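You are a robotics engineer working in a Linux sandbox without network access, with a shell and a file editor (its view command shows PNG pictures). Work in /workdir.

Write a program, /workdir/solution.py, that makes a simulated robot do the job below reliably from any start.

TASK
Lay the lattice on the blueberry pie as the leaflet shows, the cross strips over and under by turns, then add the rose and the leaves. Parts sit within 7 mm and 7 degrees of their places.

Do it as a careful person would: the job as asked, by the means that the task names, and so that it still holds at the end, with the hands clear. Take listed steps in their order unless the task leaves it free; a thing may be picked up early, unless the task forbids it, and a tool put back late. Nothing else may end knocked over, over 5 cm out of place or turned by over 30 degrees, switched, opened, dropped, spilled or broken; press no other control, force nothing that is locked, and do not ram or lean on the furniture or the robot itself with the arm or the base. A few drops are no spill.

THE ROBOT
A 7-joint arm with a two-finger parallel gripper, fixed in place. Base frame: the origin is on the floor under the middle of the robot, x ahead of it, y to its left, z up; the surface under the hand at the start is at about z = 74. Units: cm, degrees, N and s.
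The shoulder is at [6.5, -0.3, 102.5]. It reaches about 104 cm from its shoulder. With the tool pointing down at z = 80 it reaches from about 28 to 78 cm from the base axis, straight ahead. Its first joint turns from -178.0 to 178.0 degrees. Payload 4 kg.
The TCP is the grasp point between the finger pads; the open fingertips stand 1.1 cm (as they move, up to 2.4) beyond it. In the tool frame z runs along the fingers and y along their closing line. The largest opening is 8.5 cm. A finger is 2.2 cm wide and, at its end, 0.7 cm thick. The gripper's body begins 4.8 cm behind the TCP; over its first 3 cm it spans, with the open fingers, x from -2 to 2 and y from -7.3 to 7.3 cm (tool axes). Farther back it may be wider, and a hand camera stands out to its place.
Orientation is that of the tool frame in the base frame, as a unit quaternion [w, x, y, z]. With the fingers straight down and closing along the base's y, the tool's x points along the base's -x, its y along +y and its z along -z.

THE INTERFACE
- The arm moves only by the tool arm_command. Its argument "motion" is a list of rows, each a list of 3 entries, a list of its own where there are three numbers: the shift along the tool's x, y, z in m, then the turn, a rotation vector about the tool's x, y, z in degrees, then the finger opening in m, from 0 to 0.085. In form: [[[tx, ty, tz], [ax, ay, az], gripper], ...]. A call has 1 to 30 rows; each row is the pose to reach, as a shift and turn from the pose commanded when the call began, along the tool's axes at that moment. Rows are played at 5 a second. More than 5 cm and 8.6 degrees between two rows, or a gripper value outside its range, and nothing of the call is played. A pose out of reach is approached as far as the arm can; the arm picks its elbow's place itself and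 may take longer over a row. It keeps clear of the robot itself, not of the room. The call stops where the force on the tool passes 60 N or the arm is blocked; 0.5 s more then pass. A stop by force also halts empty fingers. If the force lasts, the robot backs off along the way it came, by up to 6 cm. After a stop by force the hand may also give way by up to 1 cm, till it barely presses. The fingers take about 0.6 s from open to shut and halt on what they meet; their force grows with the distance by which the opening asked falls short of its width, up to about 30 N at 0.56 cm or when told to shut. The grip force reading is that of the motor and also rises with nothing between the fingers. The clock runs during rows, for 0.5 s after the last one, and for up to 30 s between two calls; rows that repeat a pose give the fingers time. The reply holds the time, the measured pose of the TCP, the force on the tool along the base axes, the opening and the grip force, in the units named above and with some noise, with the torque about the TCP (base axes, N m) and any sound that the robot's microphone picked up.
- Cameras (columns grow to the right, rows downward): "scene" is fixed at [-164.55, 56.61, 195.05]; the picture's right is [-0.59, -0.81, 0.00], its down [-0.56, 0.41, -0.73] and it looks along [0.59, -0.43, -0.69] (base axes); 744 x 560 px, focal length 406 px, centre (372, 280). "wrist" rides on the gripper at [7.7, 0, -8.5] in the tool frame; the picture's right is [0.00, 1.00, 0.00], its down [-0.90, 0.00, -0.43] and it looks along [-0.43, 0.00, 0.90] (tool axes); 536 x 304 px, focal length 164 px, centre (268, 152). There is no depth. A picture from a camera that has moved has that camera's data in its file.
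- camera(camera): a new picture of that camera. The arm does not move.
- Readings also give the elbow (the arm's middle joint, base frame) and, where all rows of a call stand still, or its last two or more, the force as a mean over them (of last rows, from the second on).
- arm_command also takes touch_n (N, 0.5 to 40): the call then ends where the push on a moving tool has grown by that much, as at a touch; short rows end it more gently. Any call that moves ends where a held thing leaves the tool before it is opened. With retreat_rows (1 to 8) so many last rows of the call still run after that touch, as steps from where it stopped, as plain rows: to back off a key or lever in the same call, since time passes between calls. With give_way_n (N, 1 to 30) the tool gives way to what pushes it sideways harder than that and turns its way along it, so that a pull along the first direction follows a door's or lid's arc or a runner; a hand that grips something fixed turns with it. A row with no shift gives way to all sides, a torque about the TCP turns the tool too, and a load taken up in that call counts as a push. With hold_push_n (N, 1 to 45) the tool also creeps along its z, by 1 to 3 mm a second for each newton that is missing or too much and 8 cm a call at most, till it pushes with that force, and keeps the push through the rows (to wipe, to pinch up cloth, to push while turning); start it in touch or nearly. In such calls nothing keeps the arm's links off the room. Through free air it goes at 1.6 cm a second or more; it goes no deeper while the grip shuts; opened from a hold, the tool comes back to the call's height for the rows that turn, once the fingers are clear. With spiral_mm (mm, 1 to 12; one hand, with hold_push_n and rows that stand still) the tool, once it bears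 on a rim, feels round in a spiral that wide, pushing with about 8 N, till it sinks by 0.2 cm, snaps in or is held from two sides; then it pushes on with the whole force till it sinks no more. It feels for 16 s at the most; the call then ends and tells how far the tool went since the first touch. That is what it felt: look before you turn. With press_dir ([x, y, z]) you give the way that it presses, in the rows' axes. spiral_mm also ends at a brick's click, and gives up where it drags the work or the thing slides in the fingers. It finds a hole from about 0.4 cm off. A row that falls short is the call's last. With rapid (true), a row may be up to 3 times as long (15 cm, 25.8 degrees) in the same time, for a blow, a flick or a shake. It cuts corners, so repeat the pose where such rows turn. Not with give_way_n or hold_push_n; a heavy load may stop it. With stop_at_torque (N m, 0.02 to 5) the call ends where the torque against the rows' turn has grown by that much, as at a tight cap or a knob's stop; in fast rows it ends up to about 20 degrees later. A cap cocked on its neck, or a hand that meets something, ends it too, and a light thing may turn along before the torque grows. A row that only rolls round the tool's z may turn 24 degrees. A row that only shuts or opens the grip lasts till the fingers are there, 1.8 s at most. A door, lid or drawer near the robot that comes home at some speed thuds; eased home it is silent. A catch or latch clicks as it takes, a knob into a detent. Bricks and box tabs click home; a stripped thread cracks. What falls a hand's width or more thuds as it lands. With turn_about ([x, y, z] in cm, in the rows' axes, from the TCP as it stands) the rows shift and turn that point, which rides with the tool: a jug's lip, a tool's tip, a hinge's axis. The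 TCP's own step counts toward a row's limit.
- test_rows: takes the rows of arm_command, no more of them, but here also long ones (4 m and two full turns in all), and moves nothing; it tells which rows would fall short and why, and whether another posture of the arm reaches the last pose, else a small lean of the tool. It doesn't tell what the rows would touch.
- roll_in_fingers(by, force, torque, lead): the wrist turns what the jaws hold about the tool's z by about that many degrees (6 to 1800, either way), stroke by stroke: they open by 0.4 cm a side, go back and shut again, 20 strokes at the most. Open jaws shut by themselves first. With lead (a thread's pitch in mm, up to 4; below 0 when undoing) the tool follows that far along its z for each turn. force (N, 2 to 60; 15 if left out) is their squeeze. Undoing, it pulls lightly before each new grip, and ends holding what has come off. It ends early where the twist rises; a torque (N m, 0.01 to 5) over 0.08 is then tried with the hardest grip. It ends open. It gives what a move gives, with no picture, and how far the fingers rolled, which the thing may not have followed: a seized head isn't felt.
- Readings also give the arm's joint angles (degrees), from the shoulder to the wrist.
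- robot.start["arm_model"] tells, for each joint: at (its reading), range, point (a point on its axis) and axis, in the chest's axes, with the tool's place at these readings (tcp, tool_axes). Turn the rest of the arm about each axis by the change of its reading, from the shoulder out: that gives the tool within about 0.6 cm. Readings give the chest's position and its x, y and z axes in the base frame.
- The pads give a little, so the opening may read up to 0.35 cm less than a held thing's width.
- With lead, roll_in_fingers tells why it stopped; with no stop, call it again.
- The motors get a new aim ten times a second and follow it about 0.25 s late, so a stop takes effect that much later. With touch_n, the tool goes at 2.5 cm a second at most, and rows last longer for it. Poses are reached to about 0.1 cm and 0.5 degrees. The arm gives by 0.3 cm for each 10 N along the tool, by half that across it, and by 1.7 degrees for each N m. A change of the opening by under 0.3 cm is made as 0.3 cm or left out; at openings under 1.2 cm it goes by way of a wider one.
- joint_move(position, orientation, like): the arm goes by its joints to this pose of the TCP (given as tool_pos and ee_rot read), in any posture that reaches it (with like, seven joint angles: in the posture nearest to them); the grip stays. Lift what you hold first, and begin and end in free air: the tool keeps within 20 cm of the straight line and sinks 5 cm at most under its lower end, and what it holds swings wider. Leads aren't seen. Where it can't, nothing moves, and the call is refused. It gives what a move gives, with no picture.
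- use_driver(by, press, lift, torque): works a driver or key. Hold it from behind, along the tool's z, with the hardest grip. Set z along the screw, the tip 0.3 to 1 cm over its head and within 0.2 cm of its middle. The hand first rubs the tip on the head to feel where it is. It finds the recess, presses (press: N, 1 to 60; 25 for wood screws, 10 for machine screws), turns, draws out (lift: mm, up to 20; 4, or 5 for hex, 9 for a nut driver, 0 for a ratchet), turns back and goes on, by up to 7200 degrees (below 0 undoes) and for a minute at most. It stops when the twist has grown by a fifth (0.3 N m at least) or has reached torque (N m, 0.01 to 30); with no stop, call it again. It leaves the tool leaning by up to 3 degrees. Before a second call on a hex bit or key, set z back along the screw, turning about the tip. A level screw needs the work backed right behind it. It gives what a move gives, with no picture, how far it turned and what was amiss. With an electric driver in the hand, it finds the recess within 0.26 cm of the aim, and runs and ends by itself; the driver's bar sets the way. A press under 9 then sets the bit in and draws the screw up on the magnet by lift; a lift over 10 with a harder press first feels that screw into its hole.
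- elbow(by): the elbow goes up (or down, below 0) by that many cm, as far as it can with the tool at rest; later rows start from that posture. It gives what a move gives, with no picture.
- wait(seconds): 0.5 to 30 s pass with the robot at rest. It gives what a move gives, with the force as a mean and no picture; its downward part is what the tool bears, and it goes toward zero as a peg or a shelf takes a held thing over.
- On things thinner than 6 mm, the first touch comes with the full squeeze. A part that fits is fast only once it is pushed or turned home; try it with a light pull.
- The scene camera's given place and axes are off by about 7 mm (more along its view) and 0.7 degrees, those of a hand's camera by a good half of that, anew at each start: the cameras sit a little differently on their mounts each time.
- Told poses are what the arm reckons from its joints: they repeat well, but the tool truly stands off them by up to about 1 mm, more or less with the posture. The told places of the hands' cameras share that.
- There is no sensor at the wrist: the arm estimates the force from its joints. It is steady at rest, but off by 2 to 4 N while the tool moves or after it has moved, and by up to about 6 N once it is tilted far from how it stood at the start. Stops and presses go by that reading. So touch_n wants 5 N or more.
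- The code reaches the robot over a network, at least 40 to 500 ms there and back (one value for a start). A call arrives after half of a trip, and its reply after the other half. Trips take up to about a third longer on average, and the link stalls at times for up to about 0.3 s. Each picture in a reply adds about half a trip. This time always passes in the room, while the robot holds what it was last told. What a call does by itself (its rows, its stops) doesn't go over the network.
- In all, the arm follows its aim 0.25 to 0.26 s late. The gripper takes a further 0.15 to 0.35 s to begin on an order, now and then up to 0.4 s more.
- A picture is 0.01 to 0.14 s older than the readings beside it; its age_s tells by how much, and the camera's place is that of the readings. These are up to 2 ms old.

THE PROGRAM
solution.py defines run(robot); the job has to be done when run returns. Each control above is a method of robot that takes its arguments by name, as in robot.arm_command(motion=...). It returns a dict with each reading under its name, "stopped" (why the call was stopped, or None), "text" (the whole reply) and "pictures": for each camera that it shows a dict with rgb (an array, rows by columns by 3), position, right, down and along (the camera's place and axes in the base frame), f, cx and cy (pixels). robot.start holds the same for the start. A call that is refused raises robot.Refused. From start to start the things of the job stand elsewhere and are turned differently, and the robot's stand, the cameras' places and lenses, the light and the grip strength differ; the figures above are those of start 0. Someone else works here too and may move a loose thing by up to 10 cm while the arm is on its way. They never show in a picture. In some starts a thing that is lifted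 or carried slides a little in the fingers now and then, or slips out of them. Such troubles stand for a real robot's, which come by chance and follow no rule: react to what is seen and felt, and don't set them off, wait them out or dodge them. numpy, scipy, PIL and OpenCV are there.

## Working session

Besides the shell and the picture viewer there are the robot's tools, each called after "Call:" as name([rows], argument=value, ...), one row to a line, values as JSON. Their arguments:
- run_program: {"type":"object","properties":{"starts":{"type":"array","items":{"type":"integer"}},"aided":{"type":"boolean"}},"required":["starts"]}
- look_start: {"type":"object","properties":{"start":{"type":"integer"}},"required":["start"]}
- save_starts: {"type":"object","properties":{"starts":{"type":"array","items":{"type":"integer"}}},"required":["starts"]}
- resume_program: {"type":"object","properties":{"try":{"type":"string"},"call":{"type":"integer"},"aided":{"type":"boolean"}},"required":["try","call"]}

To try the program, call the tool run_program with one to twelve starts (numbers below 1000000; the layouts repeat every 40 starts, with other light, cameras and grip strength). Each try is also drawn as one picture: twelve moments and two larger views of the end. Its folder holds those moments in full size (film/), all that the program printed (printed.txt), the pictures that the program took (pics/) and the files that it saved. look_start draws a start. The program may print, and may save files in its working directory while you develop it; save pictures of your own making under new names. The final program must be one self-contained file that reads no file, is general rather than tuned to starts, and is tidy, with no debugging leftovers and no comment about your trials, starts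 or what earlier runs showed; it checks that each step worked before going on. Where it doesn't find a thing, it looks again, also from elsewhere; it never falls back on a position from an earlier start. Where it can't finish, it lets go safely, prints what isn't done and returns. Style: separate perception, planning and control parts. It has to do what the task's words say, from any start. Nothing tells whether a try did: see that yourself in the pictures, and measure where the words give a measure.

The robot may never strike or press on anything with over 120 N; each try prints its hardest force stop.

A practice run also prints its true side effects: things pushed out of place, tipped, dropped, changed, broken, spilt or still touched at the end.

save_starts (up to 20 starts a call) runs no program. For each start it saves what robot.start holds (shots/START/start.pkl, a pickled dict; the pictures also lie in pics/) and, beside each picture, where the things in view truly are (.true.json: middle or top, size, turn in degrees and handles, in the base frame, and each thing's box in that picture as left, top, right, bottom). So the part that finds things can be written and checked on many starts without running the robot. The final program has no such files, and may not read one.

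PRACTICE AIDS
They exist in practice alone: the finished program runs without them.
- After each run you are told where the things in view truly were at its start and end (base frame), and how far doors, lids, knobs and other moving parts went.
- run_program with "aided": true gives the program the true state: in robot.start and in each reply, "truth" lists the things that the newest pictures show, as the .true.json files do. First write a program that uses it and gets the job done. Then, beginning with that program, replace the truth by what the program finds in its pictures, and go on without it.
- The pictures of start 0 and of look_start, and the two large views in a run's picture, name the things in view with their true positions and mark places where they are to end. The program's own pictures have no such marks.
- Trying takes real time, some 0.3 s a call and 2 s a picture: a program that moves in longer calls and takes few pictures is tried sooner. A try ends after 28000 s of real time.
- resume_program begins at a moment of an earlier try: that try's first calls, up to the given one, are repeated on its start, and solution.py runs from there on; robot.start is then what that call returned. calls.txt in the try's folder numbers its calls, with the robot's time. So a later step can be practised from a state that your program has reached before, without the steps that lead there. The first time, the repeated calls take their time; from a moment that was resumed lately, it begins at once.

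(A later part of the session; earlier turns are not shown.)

Call:
run_program(starts=[30,31,32,33,34,35,36,37,38,39])

```text
start 30: the program ran to its end; ended at 450 s after 259 calls; force stops 0; side effects: none; picture: runs/039_start30/film.png
truly, at the start (base frame, cm): short frozen strip middle [69.3, 4.9, 75.2], turned 45.0 degrees; long frozen strip middle [62.2, 11.9, 75.2], turned 45.0 degrees; short frozen strip middle [65.7, 8.4, 75.2], turned 45.0 degrees; short frozen strip middle [11.4, 64.9, 75.2], turned 43.0 degrees; long frozen strip middle [58.6, 15.5, 75.2], turned 45.0 degrees; long frozen strip middle [55.1, 19.0, 75.2], turned 45.0 degrees; long frozen strip middle [18.2, 57.6, 75.2], turned 43.0 degrees; short frozen strip middle [14.8, 61.2, 75.2], turned 43.0 degrees; long frozen strip middle [21.7, 54.0, 75.2], turned 43.0 degrees; long frozen strip middle [25.1, 50.3, 75.2], turned 43.0 degrees; pastry leaf middle [25.4, 74.5, 75.2], turned -47.0 degrees; pastry leaf middle [30.5, 69.1, 75.2], turned -47.0 degrees; pastry leaf middle [35.5, 63.7, 75.2], turned -47.0 degrees; pastry leaf middle [68.7, 29.1, 75.2], turned -45.0 degrees; pastry leaf middle [74.0, 23.9, 75.2], turned -45.0 degrees; pastry leaf middle [79.2, 18.7, 75.2], turned -45.0 degrees
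truly, at the end (base frame, cm): short frozen strip middle [36.2, 31.3, 79.5], turned 135.0 degrees; long frozen strip middle [45.6, 34.4, 80.0], turned 45.0 degrees; short frozen strip middle [48.7, 31.2, 79.0], turned 45.0 degrees; short frozen strip middle [48.6, 43.8, 79.5], turned 135.0 degrees; long frozen strip middle [39.3, 34.3, 79.5], turned 135.0 degrees; long frozen strip middle [42.4, 37.5, 79.5], turned 135.0 degrees; long frozen strip middle [39.3, 40.6, 80.0], turned 45.0 degrees; short frozen strip middle [36.2, 43.8, 79.0], turned 46.0 degrees; long frozen strip middle [45.5, 40.6, 79.5], turned 135.0 degrees; long frozen strip middle [42.4, 37.5, 79.0], turned 45.0 degrees; pastry leaf middle [45.5, 34.4, 80.5], turned 135.0 degrees; pastry leaf middle [50.3, 39.0, 80.5], turned -169.0 degrees; pastry leaf middle [40.9, 29.7, 80.5], turned -103.0 degrees; pastry leaf middle [34.6, 35.9, 80.5], turned 10.0 degrees; pastry leaf middle [44.0, 45.3, 80.5], turned 81.0 degrees; pastry leaf middle [39.3, 40.6, 80.5], turned 135.0 degrees
The lattice, the rose and the leaves are in place.

start 31: the program ran to its end; ended at 463 s after 257 calls; force stops 0; side effects: none; picture: runs/039_start31/film.png
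truly, at the start (base frame, cm): short frozen strip middle [63.9, 13.6, 75.2], turned 46.0 degrees; long frozen strip middle [56.7, 20.6, 75.2], turned 46.0 degrees; short frozen strip middle [60.3, 17.1, 75.2], turned 46.0 degrees; short frozen strip middle [5.4, 71.6, 75.2], turned 46.0 degrees; long frozen strip middle [53.1, 24.0, 75.2], turned 46.0 degrees; long frozen strip middle [49.5, 27.5, 75.2], turned 46.0 degrees; long frozen strip middle [12.5, 64.6, 75.2], turned 46.0 degrees; short frozen strip middle [8.9, 68.1, 75.2], turned 46.0 degrees; long frozen strip middle [16.1, 61.1, 75.2], turned 46.0 degrees; long frozen strip middle [19.7, 57.6, 75.2], turned 46.0 degrees; pastry leaf middle [19.0, 81.8, 75.2], turned -44.0 degrees; pastry leaf middle [24.3, 76.7, 75.2], turned -44.0 degrees; pastry leaf middle [29.6, 71.5, 75.2], turned -44.0 degrees; pastry leaf middle [63.0, 37.8, 75.2], turned -44.0 degrees; pastry leaf middle [68.4, 32.7, 75.2], turned -44.0 degrees; pastry leaf middle [73.7, 27.5, 75.2], turned -44.0 degrees
truly, at the end (base frame, cm): short frozen strip middle [32.6, 41.9, 79.5], turned 135.0 degrees; long frozen strip middle [41.9, 45.0, 80.0], turned 45.0 degrees; short frozen strip middle [45.2, 41.9, 79.0], turned 45.0 degrees; short frozen strip middle [45.1, 54.3, 79.5], turned 135.0 degrees; long frozen strip middle [35.7, 45.0, 79.5], turned 135.0 degrees; long frozen strip middle [38.8, 48.2, 79.5], turned 135.0 degrees; long frozen strip middle [35.8, 51.2, 80.0], turned 45.0 degrees; short frozen strip middle [32.7, 54.4, 79.0], turned 45.0 degrees; long frozen strip middle [42.0, 51.3, 79.5], turned 135.0 degrees; long frozen strip middle [38.9, 48.2, 79.0], turned 45.0 degrees; pastry leaf middle [42.0, 45.0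, 80.5], turned -44.0 degrees; pastry leaf middle [35.7, 51.3, 80.5], turned -46.0 degrees; pastry leaf middle [46.7, 49.7, 80.5], turned -170.0 degrees; pastry leaf middle [31.2, 46.6, 80.5], turned 12.0 degrees; pastry leaf middle [37.4, 40.3, 80.5], turned 77.0 degrees; pastry leaf middle [40.5, 56.0, 80.5], turned 81.0 degrees
The lattice, the rose and the leaves are in place.

start 32: the program ran to its end; ended at 380 s after 258 calls; force stops 0; side effects: none; picture: runs/039_start32/film.png
truly, at the start (base frame, cm): short frozen strip middle [65.3, 10.3, 75.2], turned 41.0 degrees; long frozen strip middle [58.7, 17.9, 75.2], turned 41.0 degrees; short frozen strip middle [62.0, 14.1, 75.2], turned 41.0 degrees; short frozen strip middle [7.6, 67.4, 75.2], turned 45.0 degrees; long frozen strip middle [55.4, 21.6, 75.2], turned 41.0 degrees; long frozen strip middle [52.2, 25.4, 75.2], turned 41.0 degrees; long frozen strip middle [14.6, 60.3, 75.2], turned 45.0 degrees; short frozen strip middle [11.1, 63.9, 75.2], turned 45.0 degrees; long frozen strip middle [18.1, 56.7, 75.2], turned 45.0 degrees; long frozen strip middle [21.7, 53.2, 75.2], turned 45.0 degrees; pastry leaf middle [21.4, 77.4, 75.2], turned -45.0 degrees; pastry leaf middle [26.6, 72.1, 75.2], turned -45.0 degrees; pastry leaf middle [31.8, 66.9, 75.2], turned -45.0 degrees; pastry leaf middle [66.6, 34.5, 75.2], turned -49.0 degrees; pastry leaf middle [71.4, 28.9, 75.2], turned -49.0 degrees; pastry leaf middle [76.2, 23.3, 75.2], turned -49.0 degrees
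truly, at the end (base frame, cm): short frozen strip middle [44.9, 47.3, 79.5], turned 135.0 degrees; long frozen strip middle [42.0, 38.0, 80.0], turned 45.0 degrees; short frozen strip middle [45.1, 34.9, 79.0], turned 45.0 degrees; short frozen strip middle [32.5, 34.9, 79.5], turned 135.0 degrees; long frozen strip middle [41.9, 44.3, 79.5], turned 135.0 degrees; long frozen strip middle [38.9, 41.1, 79.0], turned 45.0 degrees; long frozen strip middle [35.7, 44.2, 80.0], turned 45.0 degrees; short frozen strip middle [32.7, 47.4, 79.0], turned 45.0 degrees; long frozen strip middle [35.7, 37.9, 79.5], turned 135.0 degrees; long frozen strip middle [38.9, 41.1, 79.5], turned 135.0 degrees; pastry leaf middle [42.0, 37.9, 80.5], turned -47.0 degrees; pastry leaf middle [35.7, 44.2, 80.5], turned -44.0 degrees; pastry leaf middle [40.5, 48.9, 80.5], turned -102.0 degrees; pastry leaf middle [31.1, 39.6, 80.5], turned 11.0 degrees; pastry leaf middle [37.3, 33.4, 80.5], turned 79.0 degrees; pastry leaf middle [46.6, 42.6, 80.5], turned 11.0 degrees
The lattice, the rose and the leaves are in place.

start 33: the program ran to its end; ended at 435 s after 285 calls; force stops 0; side effects: none; picture: runs/039_start33/film.png
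truly, at the start (base frame, cm): short frozen strip middle [39.7, -28.0, 75.2], turned 0.0 degrees; long frozen strip middle [39.8, -18.0, 75.2], turned 0.0 degrees; short frozen strip middle [39.8, -23.0, 75.2], turned 0.0 degrees; short frozen strip middle [38.7, 51.1, 75.2], turned -1.0 degrees; long frozen strip middle [39.8, -13.0, 75.2], turned 0.0 degrees; long frozen strip middle [39.9, -8.0, 75.2], turned 0.0 degrees; long frozen strip middle [38.5, 41.1, 75.2], turned -1.0 degrees; short frozen strip middle [38.6, 46.1, 75.2], turned -1.0 degrees; long frozen strip middle [38.5, 36.1, 75.2], turned -1.0 degrees; long frozen strip middle [38.4, 31.1, 75.2], turned -1.0 degrees; pastry leaf middle [55.4, 48.3, 75.2], turned -91.0 degrees; pastry leaf middle [55.3, 40.9, 75.2], turned -91.0 degrees; pastry leaf middle [55.2, 33.5, 75.2], turned -91.0 degrees; pastry leaf middle [56.6, -10.8, 75.2], turned -90.0 degrees; pastry leaf middle [56.6, -18.2, 75.2], turned -90.0 degrees; pastry leaf middle [56.5, -25.6, 75.2], turned -90.0 degrees
truly, at the end (base frame, cm): short frozen strip middle [50.3, 11.5, 79.5], turned 90.0 degrees; long frozen strip middle [41.6, 7.1, 80.0], turned 0.0 degrees; short frozen strip middle [41.6, 2.6, 79.0], turned 0.0 degrees; short frozen strip middle [32.7, 11.5, 79.5], turned 90.0 degrees; long frozen strip middle [45.9, 11.5, 79.5], turned 90.0 degrees; long frozen strip middle [41.5, 11.5, 79.0], turned 0.0 degrees; long frozen strip middle [41.5, 15.9, 80.0], turned 0.0 degrees; short frozen strip middle [41.6, 20.3, 79.0], turned 0.0 degrees; long frozen strip middle [37.1, 11.5, 79.5], turned 90.0 degrees; long frozen strip middle [41.6, 11.6, 79.5], turned 90.0 degrees; pastry leaf middle [41.4, 7.2, 80.5], turned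 -91.0 degrees; pastry leaf middle [41.5, 15.9, 80.5], turned -89.0 degrees; pastry leaf middle [48.1, 7.1, 80.5], turned 147.0 degrees; pastry leaf middle [35.0, 15.9, 80.5], turned -35.0 degrees; pastry leaf middle [35.0, 7.1, 80.5], turned 33.0 degrees; pastry leaf middle [48.1, 15.9, 80.5], turned 34.0 degrees
Not done: cross strip at (0.0, 8.8)

start 34: the program ran to its end; ended at 352 s after 258 calls; force stops 0; side effects: none; picture: runs/039_start34/film.png
truly, at the start (base frame, cm): short frozen strip middle [60.2, 2.3, 75.2], turned 44.0 degrees; long frozen strip middle [53.2, 9.6, 75.2], turned 44.0 degrees; short frozen strip middle [56.7, 6.0, 75.2], turned 44.0 degrees; short frozen strip middle [0.8, 60.6, 75.2], turned 46.0 degrees; long frozen strip middle [49.8, 13.2, 75.2], turned 44.0 degrees; long frozen strip middle [46.3, 16.8, 75.2], turned 44.0 degrees; long frozen strip middle [8.0, 53.7, 75.2], turned 46.0 degrees; short frozen strip middle [4.4, 57.1, 75.2], turned 46.0 degrees; long frozen strip middle [11.6, 50.2, 75.2], turned 46.0 degrees; long frozen strip middle [15.2, 46.7, 75.2], turned 46.0 degrees; pastry leaf middle [14.3, 70.9, 75.2], turned -44.0 degrees; pastry leaf middle [19.6, 65.8, 75.2], turned -44.0 degrees; pastry leaf middle [25.0, 60.7, 75.2], turned -44.0 degrees; pastry leaf middle [60.3, 26.5, 75.2], turned -46.0 degrees; pastry leaf middle [65.4, 21.2, 75.2], turned -46.0 degrees; pastry leaf middle [70.5, 15.8, 75.2], turned -46.0 degrees
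truly, at the end (base frame, cm): short frozen strip middle [29.2, 31.3, 79.5], turned 135.0 degrees; long frozen strip middle [38.5, 34.4, 80.0], turned 45.0 degrees; short frozen strip middle [41.6, 31.4, 79.0], turned 45.0 degrees; short frozen strip middle [41.6, 43.8, 79.5], turned 135.0 degrees; long frozen strip middle [32.4, 34.4, 79.5], turned 135.0 degrees; long frozen strip middle [35.5, 37.5, 79.5], turned 135.0 degrees; long frozen strip middle [32.3, 40.7, 80.0], turned 45.0 degrees; short frozen strip middle [29.2, 43.8, 79.0], turned 45.0 degrees; long frozen strip middle [38.5, 40.6, 79.5], turned 135.0 degrees; long frozen strip middle [35.4, 37.5, 79.0], turned 45.0 degrees; pastry leaf middle [38.6, 34.5, 80.5], turned -44.0 degrees; pastry leaf middle [32.3, 40.6, 80.5], turned -47.0 degrees; pastry leaf middle [37.0, 45.3, 80.5], turned -100.0 degrees; pastry leaf middle [27.6, 35.9, 80.5], turned 11.0 degrees; pastry leaf middle [33.9, 29.8, 80.5], turned 78.0 degrees; pastry leaf middle [43.2, 39.1, 80.5], turned 12.0 degrees
The lattice, the rose and the leaves are in place.

start 35: the program ran to its end; ended at 412 s after 265 calls; force stops 0; side effects: none; picture: runs/039_start35/film.png
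truly, at the start (base frame, cm): short frozen strip middle [37.0, -35.7, 75.2], turned -2.0 degrees; long frozen strip middle [37.4, -25.7, 75.2], turned -2.0 degrees; short frozen strip middle [37.2, -30.7, 75.2], turned -2.0 degrees; short frozen strip middle [33.7, 46.7, 75.2], turned 2.0 degrees; long frozen strip middle [37.6, -20.7, 75.2], turned -2.0 degrees; long frozen strip middle [37.8, -15.7, 75.2], turned -2.0 degrees; long frozen strip middle [34.1, 36.7, 75.2], turned 2.0 degrees; short frozen strip middle [33.9, 41.7, 75.2], turned 2.0 degrees; long frozen strip middle [34.3, 31.7, 75.2], turned 2.0 degrees; long frozen strip middle [34.5, 26.7, 75.2], turned 2.0 degrees; pastry leaf middle [50.6, 44.8, 75.2], turned -88.0 degrees; pastry leaf middle [50.9, 37.4, 75.2], turned -88.0 degrees; pastry leaf middle [51.2, 30.0, 75.2], turned -88.0 degrees; pastry leaf middle [54.5, -19.0, 75.2], turned -92.0 degrees; pastry leaf middle [54.2, -26.4, 75.2], turned -92.0 degrees; pastry leaf middle [53.9, -33.8, 75.2], turned -92.0 degrees
truly, at the end (base frame, cm): short frozen strip middle [32.7, 6.5, 79.5], turned 89.0 degrees; long frozen strip middle [41.6, 2.0, 80.0], turned 0.0 degrees; short frozen strip middle [41.6, -2.3, 79.0], turned 0.0 degrees; short frozen strip middle [50.3, 6.3, 79.5], turned 89.0 degrees; long frozen strip middle [37.1, 6.5, 79.5], turned 90.0 degrees; long frozen strip middle [41.5, 6.4, 79.5], turned 90.0 degrees; long frozen strip middle [41.5, 10.8, 80.0], turned -1.0 degrees; short frozen strip middle [41.6, 15.3, 79.0], turned 0.0 degrees; long frozen strip middle [45.8, 6.5, 79.5], turned 89.0 degrees; long frozen strip middle [41.6, 6.5, 79.0], turned -1.0 degrees; pastry leaf middle [41.4, 2.1, 80.5], turned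 -90.0 degrees; pastry leaf middle [48.2, 1.9, 80.5], turned 148.0 degrees; pastry leaf middle [34.9, 2.0, 80.5], turned -145.0 degrees; pastry leaf middle [34.9, 10.9, 80.5], turned -37.0 degrees; pastry leaf middle [48.1, 10.9, 80.5], turned 35.0 degrees; pastry leaf middle [41.4, 10.8, 80.5], turned 90.0 degrees
The lattice, the rose and the leaves are in place.

start 36: the program ran to its end; ended at 402 s after 257 calls; force stops 0; side effects: none; picture: runs/039_start36/film.png
truly, at the start (base frame, cm): short frozen strip middle [62.4, 5.1, 75.2], turned 50.0 degrees; long frozen strip middle [54.7, 11.5, 75.2], turned 50.0 degrees; short frozen strip middle [58.6, 8.3, 75.2], turned 50.0 degrees; short frozen strip middle [4.7, 64.4, 75.2], turned 47.0 degrees; long frozen strip middle [50.9, 14.8, 75.2], turned 50.0 degrees; long frozen strip middle [47.1, 18.0, 75.2], turned 50.0 degrees; long frozen strip middle [12.0, 57.5, 75.2], turned 47.0 degrees; short frozen strip middle [8.3, 60.9, 75.2], turned 47.0 degrees; long frozen strip middle [15.6, 54.1, 75.2], turned 47.0 degrees; long frozen strip middle [19.2, 50.6, 75.2], turned 47.0 degrees; pastry leaf middle [18.1, 74.8, 75.2], turned -43.0 degrees; pastry leaf middle [23.5, 69.7, 75.2], turned -43.0 degrees; pastry leaf middle [28.9, 64.6, 75.2], turned -43.0 degrees; pastry leaf middle [59.9, 29.2, 75.2], turned -40.0 degrees; pastry leaf middle [65.6, 24.4, 75.2], turned -40.0 degrees; pastry leaf middle [71.2, 19.6, 75.2], turned -40.0 degrees
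truly, at the end (base frame, cm): short frozen strip middle [29.1, 31.3, 79.5], turned 135.0 degrees; long frozen strip middle [38.5, 34.4, 80.0], turned 45.0 degrees; short frozen strip middle [41.6, 31.3, 79.0], turned 45.0 degrees; short frozen strip middle [41.5, 43.7, 79.5], turned 135.0 degrees; long frozen strip middle [32.1, 34.4, 79.5], turned 135.0 degrees; long frozen strip middle [35.2, 37.5, 79.5], turned 135.0 degrees; long frozen strip middle [32.2, 40.5, 80.0], turned 45.0 degrees; short frozen strip middle [29.2, 43.8, 79.0], turned 45.0 degrees; long frozen strip middle [38.4, 40.6, 79.5], turned 135.0 degrees; long frozen strip middle [35.4, 37.5, 79.0], turned 45.0 degrees; pastry leaf middle [38.3, 34.4, 80.5], turned -45.0 degrees; pastry leaf middle [32.0, 40.6, 80.5], turned -47.0 degrees; pastry leaf middle [43.1, 39.0, 80.5], turned -170.0 degrees; pastry leaf middle [27.6, 35.9, 80.5], turned 11.0 degrees; pastry leaf middle [33.8, 29.8, 80.5], turned 81.0 degrees; pastry leaf middle [36.9, 45.3, 80.5], turned 81.0 degrees
The lattice, the rose and the leaves are in place.

start 37: the program ran to its end; ended at 434 s after 260 calls; force stops 0; side effects: none; picture: runs/039_start37/film.png
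truly, at the start (base frame, cm): short frozen strip middle [39.1, -40.1, 75.2], turned -3.0 degrees; long frozen strip middle [39.6, -30.1, 75.2], turned -3.0 degrees; short frozen strip middle [39.3, -35.1, 75.2], turned -3.0 degrees; short frozen strip middle [44.3, 41.1, 75.2], turned -2.0 degrees; long frozen strip middle [39.8, -25.1, 75.2], turned -3.0 degrees; long frozen strip middle [40.1, -20.1, 75.2], turned -3.0 degrees; long frozen strip middle [44.0, 31.1, 75.2], turned -2.0 degrees; short frozen strip middle [44.2, 36.1, 75.2], turned -2.0 degrees; long frozen strip middle [43.9, 26.1, 75.2], turned -2.0 degrees; long frozen strip middle [43.7, 21.1, 75.2], turned -2.0 degrees; pastry leaf middle [61.0, 38.0, 75.2], turned -92.0 degrees; pastry leaf middle [60.8, 30.6, 75.2], turned -92.0 degrees; pastry leaf middle [60.6, 23.2, 75.2], turned -92.0 degrees; pastry leaf middle [56.7, -23.6, 75.2], turned -93.0 degrees; pastry leaf middle [56.3, -31.0, 75.2], turned -93.0 degrees; pastry leaf middle [56.0, -38.4, 75.2], turned -93.0 degrees
truly, at the end (base frame, cm): short frozen strip middle [37.8, 1.5, 79.5], turned 90.0 degrees; long frozen strip middle [46.6, -3.0, 80.0], turned 0.0 degrees; short frozen strip middle [46.6, -7.4, 79.0], turned 0.0 degrees; short frozen strip middle [55.3, 1.6, 79.5], turned 90.0 degrees; long frozen strip middle [42.1, 1.5, 79.5], turned 90.0 degrees; long frozen strip middle [46.5, 1.5, 79.5], turned 90.0 degrees; long frozen strip middle [46.6, 5.9, 80.0], turned 0.0 degrees; short frozen strip middle [46.6, 10.3, 79.0], turned 0.0 degrees; long frozen strip middle [50.9, 1.5, 79.5], turned 90.0 degrees; long frozen strip middle [46.6, 1.6, 79.0], turned 0.0 degrees; pastry leaf middle [46.5, -2.9, 80.5],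 turned 91.0 degrees; pastry leaf middle [53.2, -2.9, 80.5], turned 146.0 degrees; pastry leaf middle [53.2, 5.9, 80.5], turned -148.0 degrees; pastry leaf middle [40.0, 5.9, 80.5], turned -34.0 degrees; pastry leaf middle [40.0, -2.9, 80.5], turned 32.0 degrees; pastry leaf middle [46.4, 5.9, 80.5], turned 92.0 degrees
The lattice, the rose and the leaves are in place.

start 38: the program ran to its end; ended at 434 s after 258 calls; force stops 0; side effects: none; picture: runs/039_start38/film.png
truly, at the start (base frame, cm): short frozen strip middle [66.0, 8.6, 75.2], turned 44.0 degrees; long frozen strip middle [59.1, 15.9, 75.2], turned 44.0 degrees; short frozen strip middle [62.5, 12.3, 75.2], turned 44.0 degrees; short frozen strip middle [7.5, 65.9, 75.2], turned 48.0 degrees; long frozen strip middle [55.6, 19.5, 75.2], turned 44.0 degrees; long frozen strip middle [52.2, 23.1, 75.2], turned 44.0 degrees; long frozen strip middle [15.0, 59.2, 75.2], turned 48.0 degrees; short frozen strip middle [11.3, 62.5, 75.2], turned 48.0 degrees; long frozen strip middle [18.7, 55.9, 75.2], turned 48.0 degrees; long frozen strip middle [22.4, 52.5, 75.2], turned 48.0 degrees; pastry leaf middle [20.7, 76.6, 75.2], turned -42.0 degrees; pastry leaf middle [31.7, 66.8, 75.2], turned -42.0 degrees; pastry leaf middle [71.2, 27.5, 75.2], turned -46.0 degrees; pastry leaf middle [76.3, 22.1, 75.2], turned -46.0 degrees; pastry rose middle [31.3, 24.2, 74.7], turned -27.0 degrees; freezer rack middle [61.8, 18.5, 74.5], turned -46.0 degrees
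truly, at the end (base frame, cm): short frozen strip middle [32.6, 34.9, 79.5], turned 135.0 degrees; long frozen strip middle [42.1, 37.9, 80.0], turned 45.0 degrees; short frozen strip middle [45.2, 34.9, 79.0], turned 45.0 degrees; short frozen strip middle [45.1, 47.3, 79.5], turned 135.0 degrees; long frozen strip middle [35.7, 37.9, 79.5], turned 135.0 degrees; long frozen strip middle [38.9, 41.0, 79.5], turned 135.0 degrees; long frozen strip middle [35.8, 44.2, 80.0], turned 45.0 degrees; short frozen strip middle [32.7, 47.3, 79.0], turned 45.0 degrees; long frozen strip middle [42.0, 44.2, 79.5], turned 135.0 degrees; long frozen strip middle [38.8, 41.1, 79.0], turned 45.0 degrees; pastry leaf middle [42.0, 37.9, 80.5], turned -47.0 degrees; pastry leaf middle [35.7, 44.2, 80.5], turned -44.0 degrees; pastry leaf middle [40.5, 48.9, 80.5], turned -100.0 degrees; pastry leaf middle [31.2, 39.4, 80.5], turned 13.0 degrees; pastry leaf middle [37.3, 33.4, 80.5], turned 78.0 degrees; pastry leaf middle [46.7, 42.7, 80.5], turned 11.0 degrees
The lattice, the rose and the leaves are in place.

start 39: the program ran to its end; ended at 182 s after 51 calls; force stops 0; side effects: none; picture: runs/039_start39/film.png
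truly, at the start (base frame, cm): short frozen strip middle [43.5, -29.0, 75.2], turned -3.0 degrees; long frozen strip middle [44.1, -19.0, 75.2], turned -3.0 degrees; short frozen strip middle [43.8, -24.0, 75.2], turned -3.0 degrees; short frozen strip middle [41.1, 51.7, 75.2], turned -3.0 degrees; long frozen strip middle [44.4, -14.0, 75.2], turned -3.0 degrees; long frozen strip middle [44.7, -9.0, 75.2], turned -3.0 degrees; long frozen strip middle [40.5, 41.7, 75.2], turned -3.0 degrees; short frozen strip middle [40.8, 46.7, 75.2], turned -3.0 degrees; long frozen strip middle [40.3, 36.7, 75.2], turned -3.0 degrees; long frozen strip middle [40.0, 31.7, 75.2], turned -3.0 degrees; pastry leaf middle [57.7, 48.3, 75.2], turned -93.0 degrees; pastry leaf middle [57.3, 40.9, 75.2], turned -93.0 degrees; pastry leaf middle [57.0, 33.5, 75.2], turned -93.0 degrees; pastry leaf middle [61.3, -12.6, 75.2], turned -93.0 degrees; pastry leaf middle [60.8, -20.0, 75.2], turned -93.0 degrees; pastry leaf middle [60.4, -27.4, 75.2], turned -93.0 degrees
truly, at the end (base frame, cm): short frozen strip middle [43.5, -29.0, 75.2], turned -3.0 degrees; long frozen strip middle [44.1, -19.0, 75.2], turned -3.0 degrees; short frozen strip middle [43.8, -24.0, 75.2], turned -3.0 degrees; short frozen strip middle [41.1, 51.7, 75.2], turned -3.0 degrees; long frozen strip middle [44.4, -14.0, 75.2], turned -3.0 degrees; long frozen strip middle [44.7, -9.0, 75.2], turned -3.0 degrees; long frozen strip middle [40.5, 41.7, 75.2], turned -3.0 degrees; short frozen strip middle [40.8, 46.7, 75.2], turned -3.0 degrees; long frozen strip middle [40.3, 36.7, 75.2], turned -3.0 degrees; long frozen strip middle [40.0, 31.7, 75.2], turned -3.0 degrees; pastry leaf middle [57.7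, 48.3, 75.2], turned -93.0 degrees; pastry leaf middle [57.3, 40.9, 75.2], turned -93.0 degrees; pastry leaf middle [57.0, 33.5, 75.2], turned -93.0 degrees; pastry rose middle [28.7, 0.2, 74.7], turned 107.0 degrees; pie leaflet middle [79.4, 12.1, 87.3], turned -91.0 degrees; blueberry pie middle [46.5, 11.5, 76.4], turned -90.0 degrees
Stopped: no long strip is to be found.
Not done: bottom strip at (0.0, 0.0), bottom strip at (-8.8, 0.0), bottom strip at (8.8, 0.0), cross strip at (0.0, 0.0), cross strip at (0.0, -4.4), cross strip at (0.0, 4.4), cross strip at (0.0, -8.8), cross strip at (0.0, 8.8), top strip at (-4.4, 0.0), top strip at (4.4, 0.0), rose at (0.0, 0.0), leaf at (-4.4, 0.0), leaf at (4.4, 0.0), leaf at (-4.4, -6.6), leaf at (4.4, -6.6), leaf at (-4.4, 6.6), leaf at (4.4, 6.6)
```

```bash
cd /workdir; ls runs | tail -15; ls runs/039_start39; cat runs/039_start39/printed.txt; ls runs/039_start39/pics | head -80; wc -l src/*.py
```

```text
038_start12059
038_start12063
038_start12068
038_start12087
038_start12096
039_start30
039_start31
039_start32
039_start33
039_start34
039_start35
039_start36
039_start37
039_start38
039_start39
calls.txt
film
film.png
pics
printed.txt
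solution.py
Stopped: no long strip is to be found.
Not done: bottom strip at (0.0, 0.0), bottom strip at (-8.8, 0.0), bottom strip at (8.8, 0.0), cross strip at (0.0, 0.0), cross strip at (0.0, -4.4), cross strip at (0.0, 4.4), cross strip at (0.0, -8.8), cross strip at (0.0, 8.8), top strip at (-4.4, 0.0), top strip at (4.4, 0.0), rose at (0.0, 0.0), leaf at (-4.4, 0.0), leaf at (4.4, 0.0), leaf at (-4.4, -6.6), leaf at (4.4, -6.6), leaf at (-4.4, 6.6), leaf at (4.4, 6.6)
000_scene.json
000_scene.png
000_wrist.json
000_wrist.png
003_wrist.json
003_wrist.png
005_wrist.json
005_wrist.png
007_wrist.json
007_wrist.png
010_wrist.json
010_wrist.png
012_wrist.json
012_wrist.png
015_wrist.json
015_wrist.png
017_wrist.json
017_wrist.png
020_wrist.json
020_wrist.png
023_wrist.json
023_wrist.png
026_wrist.json
026_wrist.png
029_wrist.json
029_wrist.png
032_wrist.json
032_wrist.png
035_wrist.json
035_wrist.png
038_wrist.json
038_wrist.png
041_wrist.json
041_wrist.png
044_wrist.json
044_wrist.png
048_wrist.json
048_wrist.png
050_wrist.json
050_wrist.png
052_wrist.json
052_wrist.png
056_wrist.json
056_wrist.png
059_wrist.json
059_wrist.png
062_wrist.json
062_wrist.png
064_wrist.json
064_wrist.png
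066_wrist.json
066_wrist.png
  206 src/a_head.py
  403 src/b_perc.py
  270 src/c_plan.py
  103 src/d_ctl.py
   47 src/e_base.py
  333 src/e_job.py
   46 src/f_base.py
    8 src/f_leaflet.py
   47 src/f_now.py
   13 src/f_stock.py
   98 src/z_dev.py
 1574 total
```

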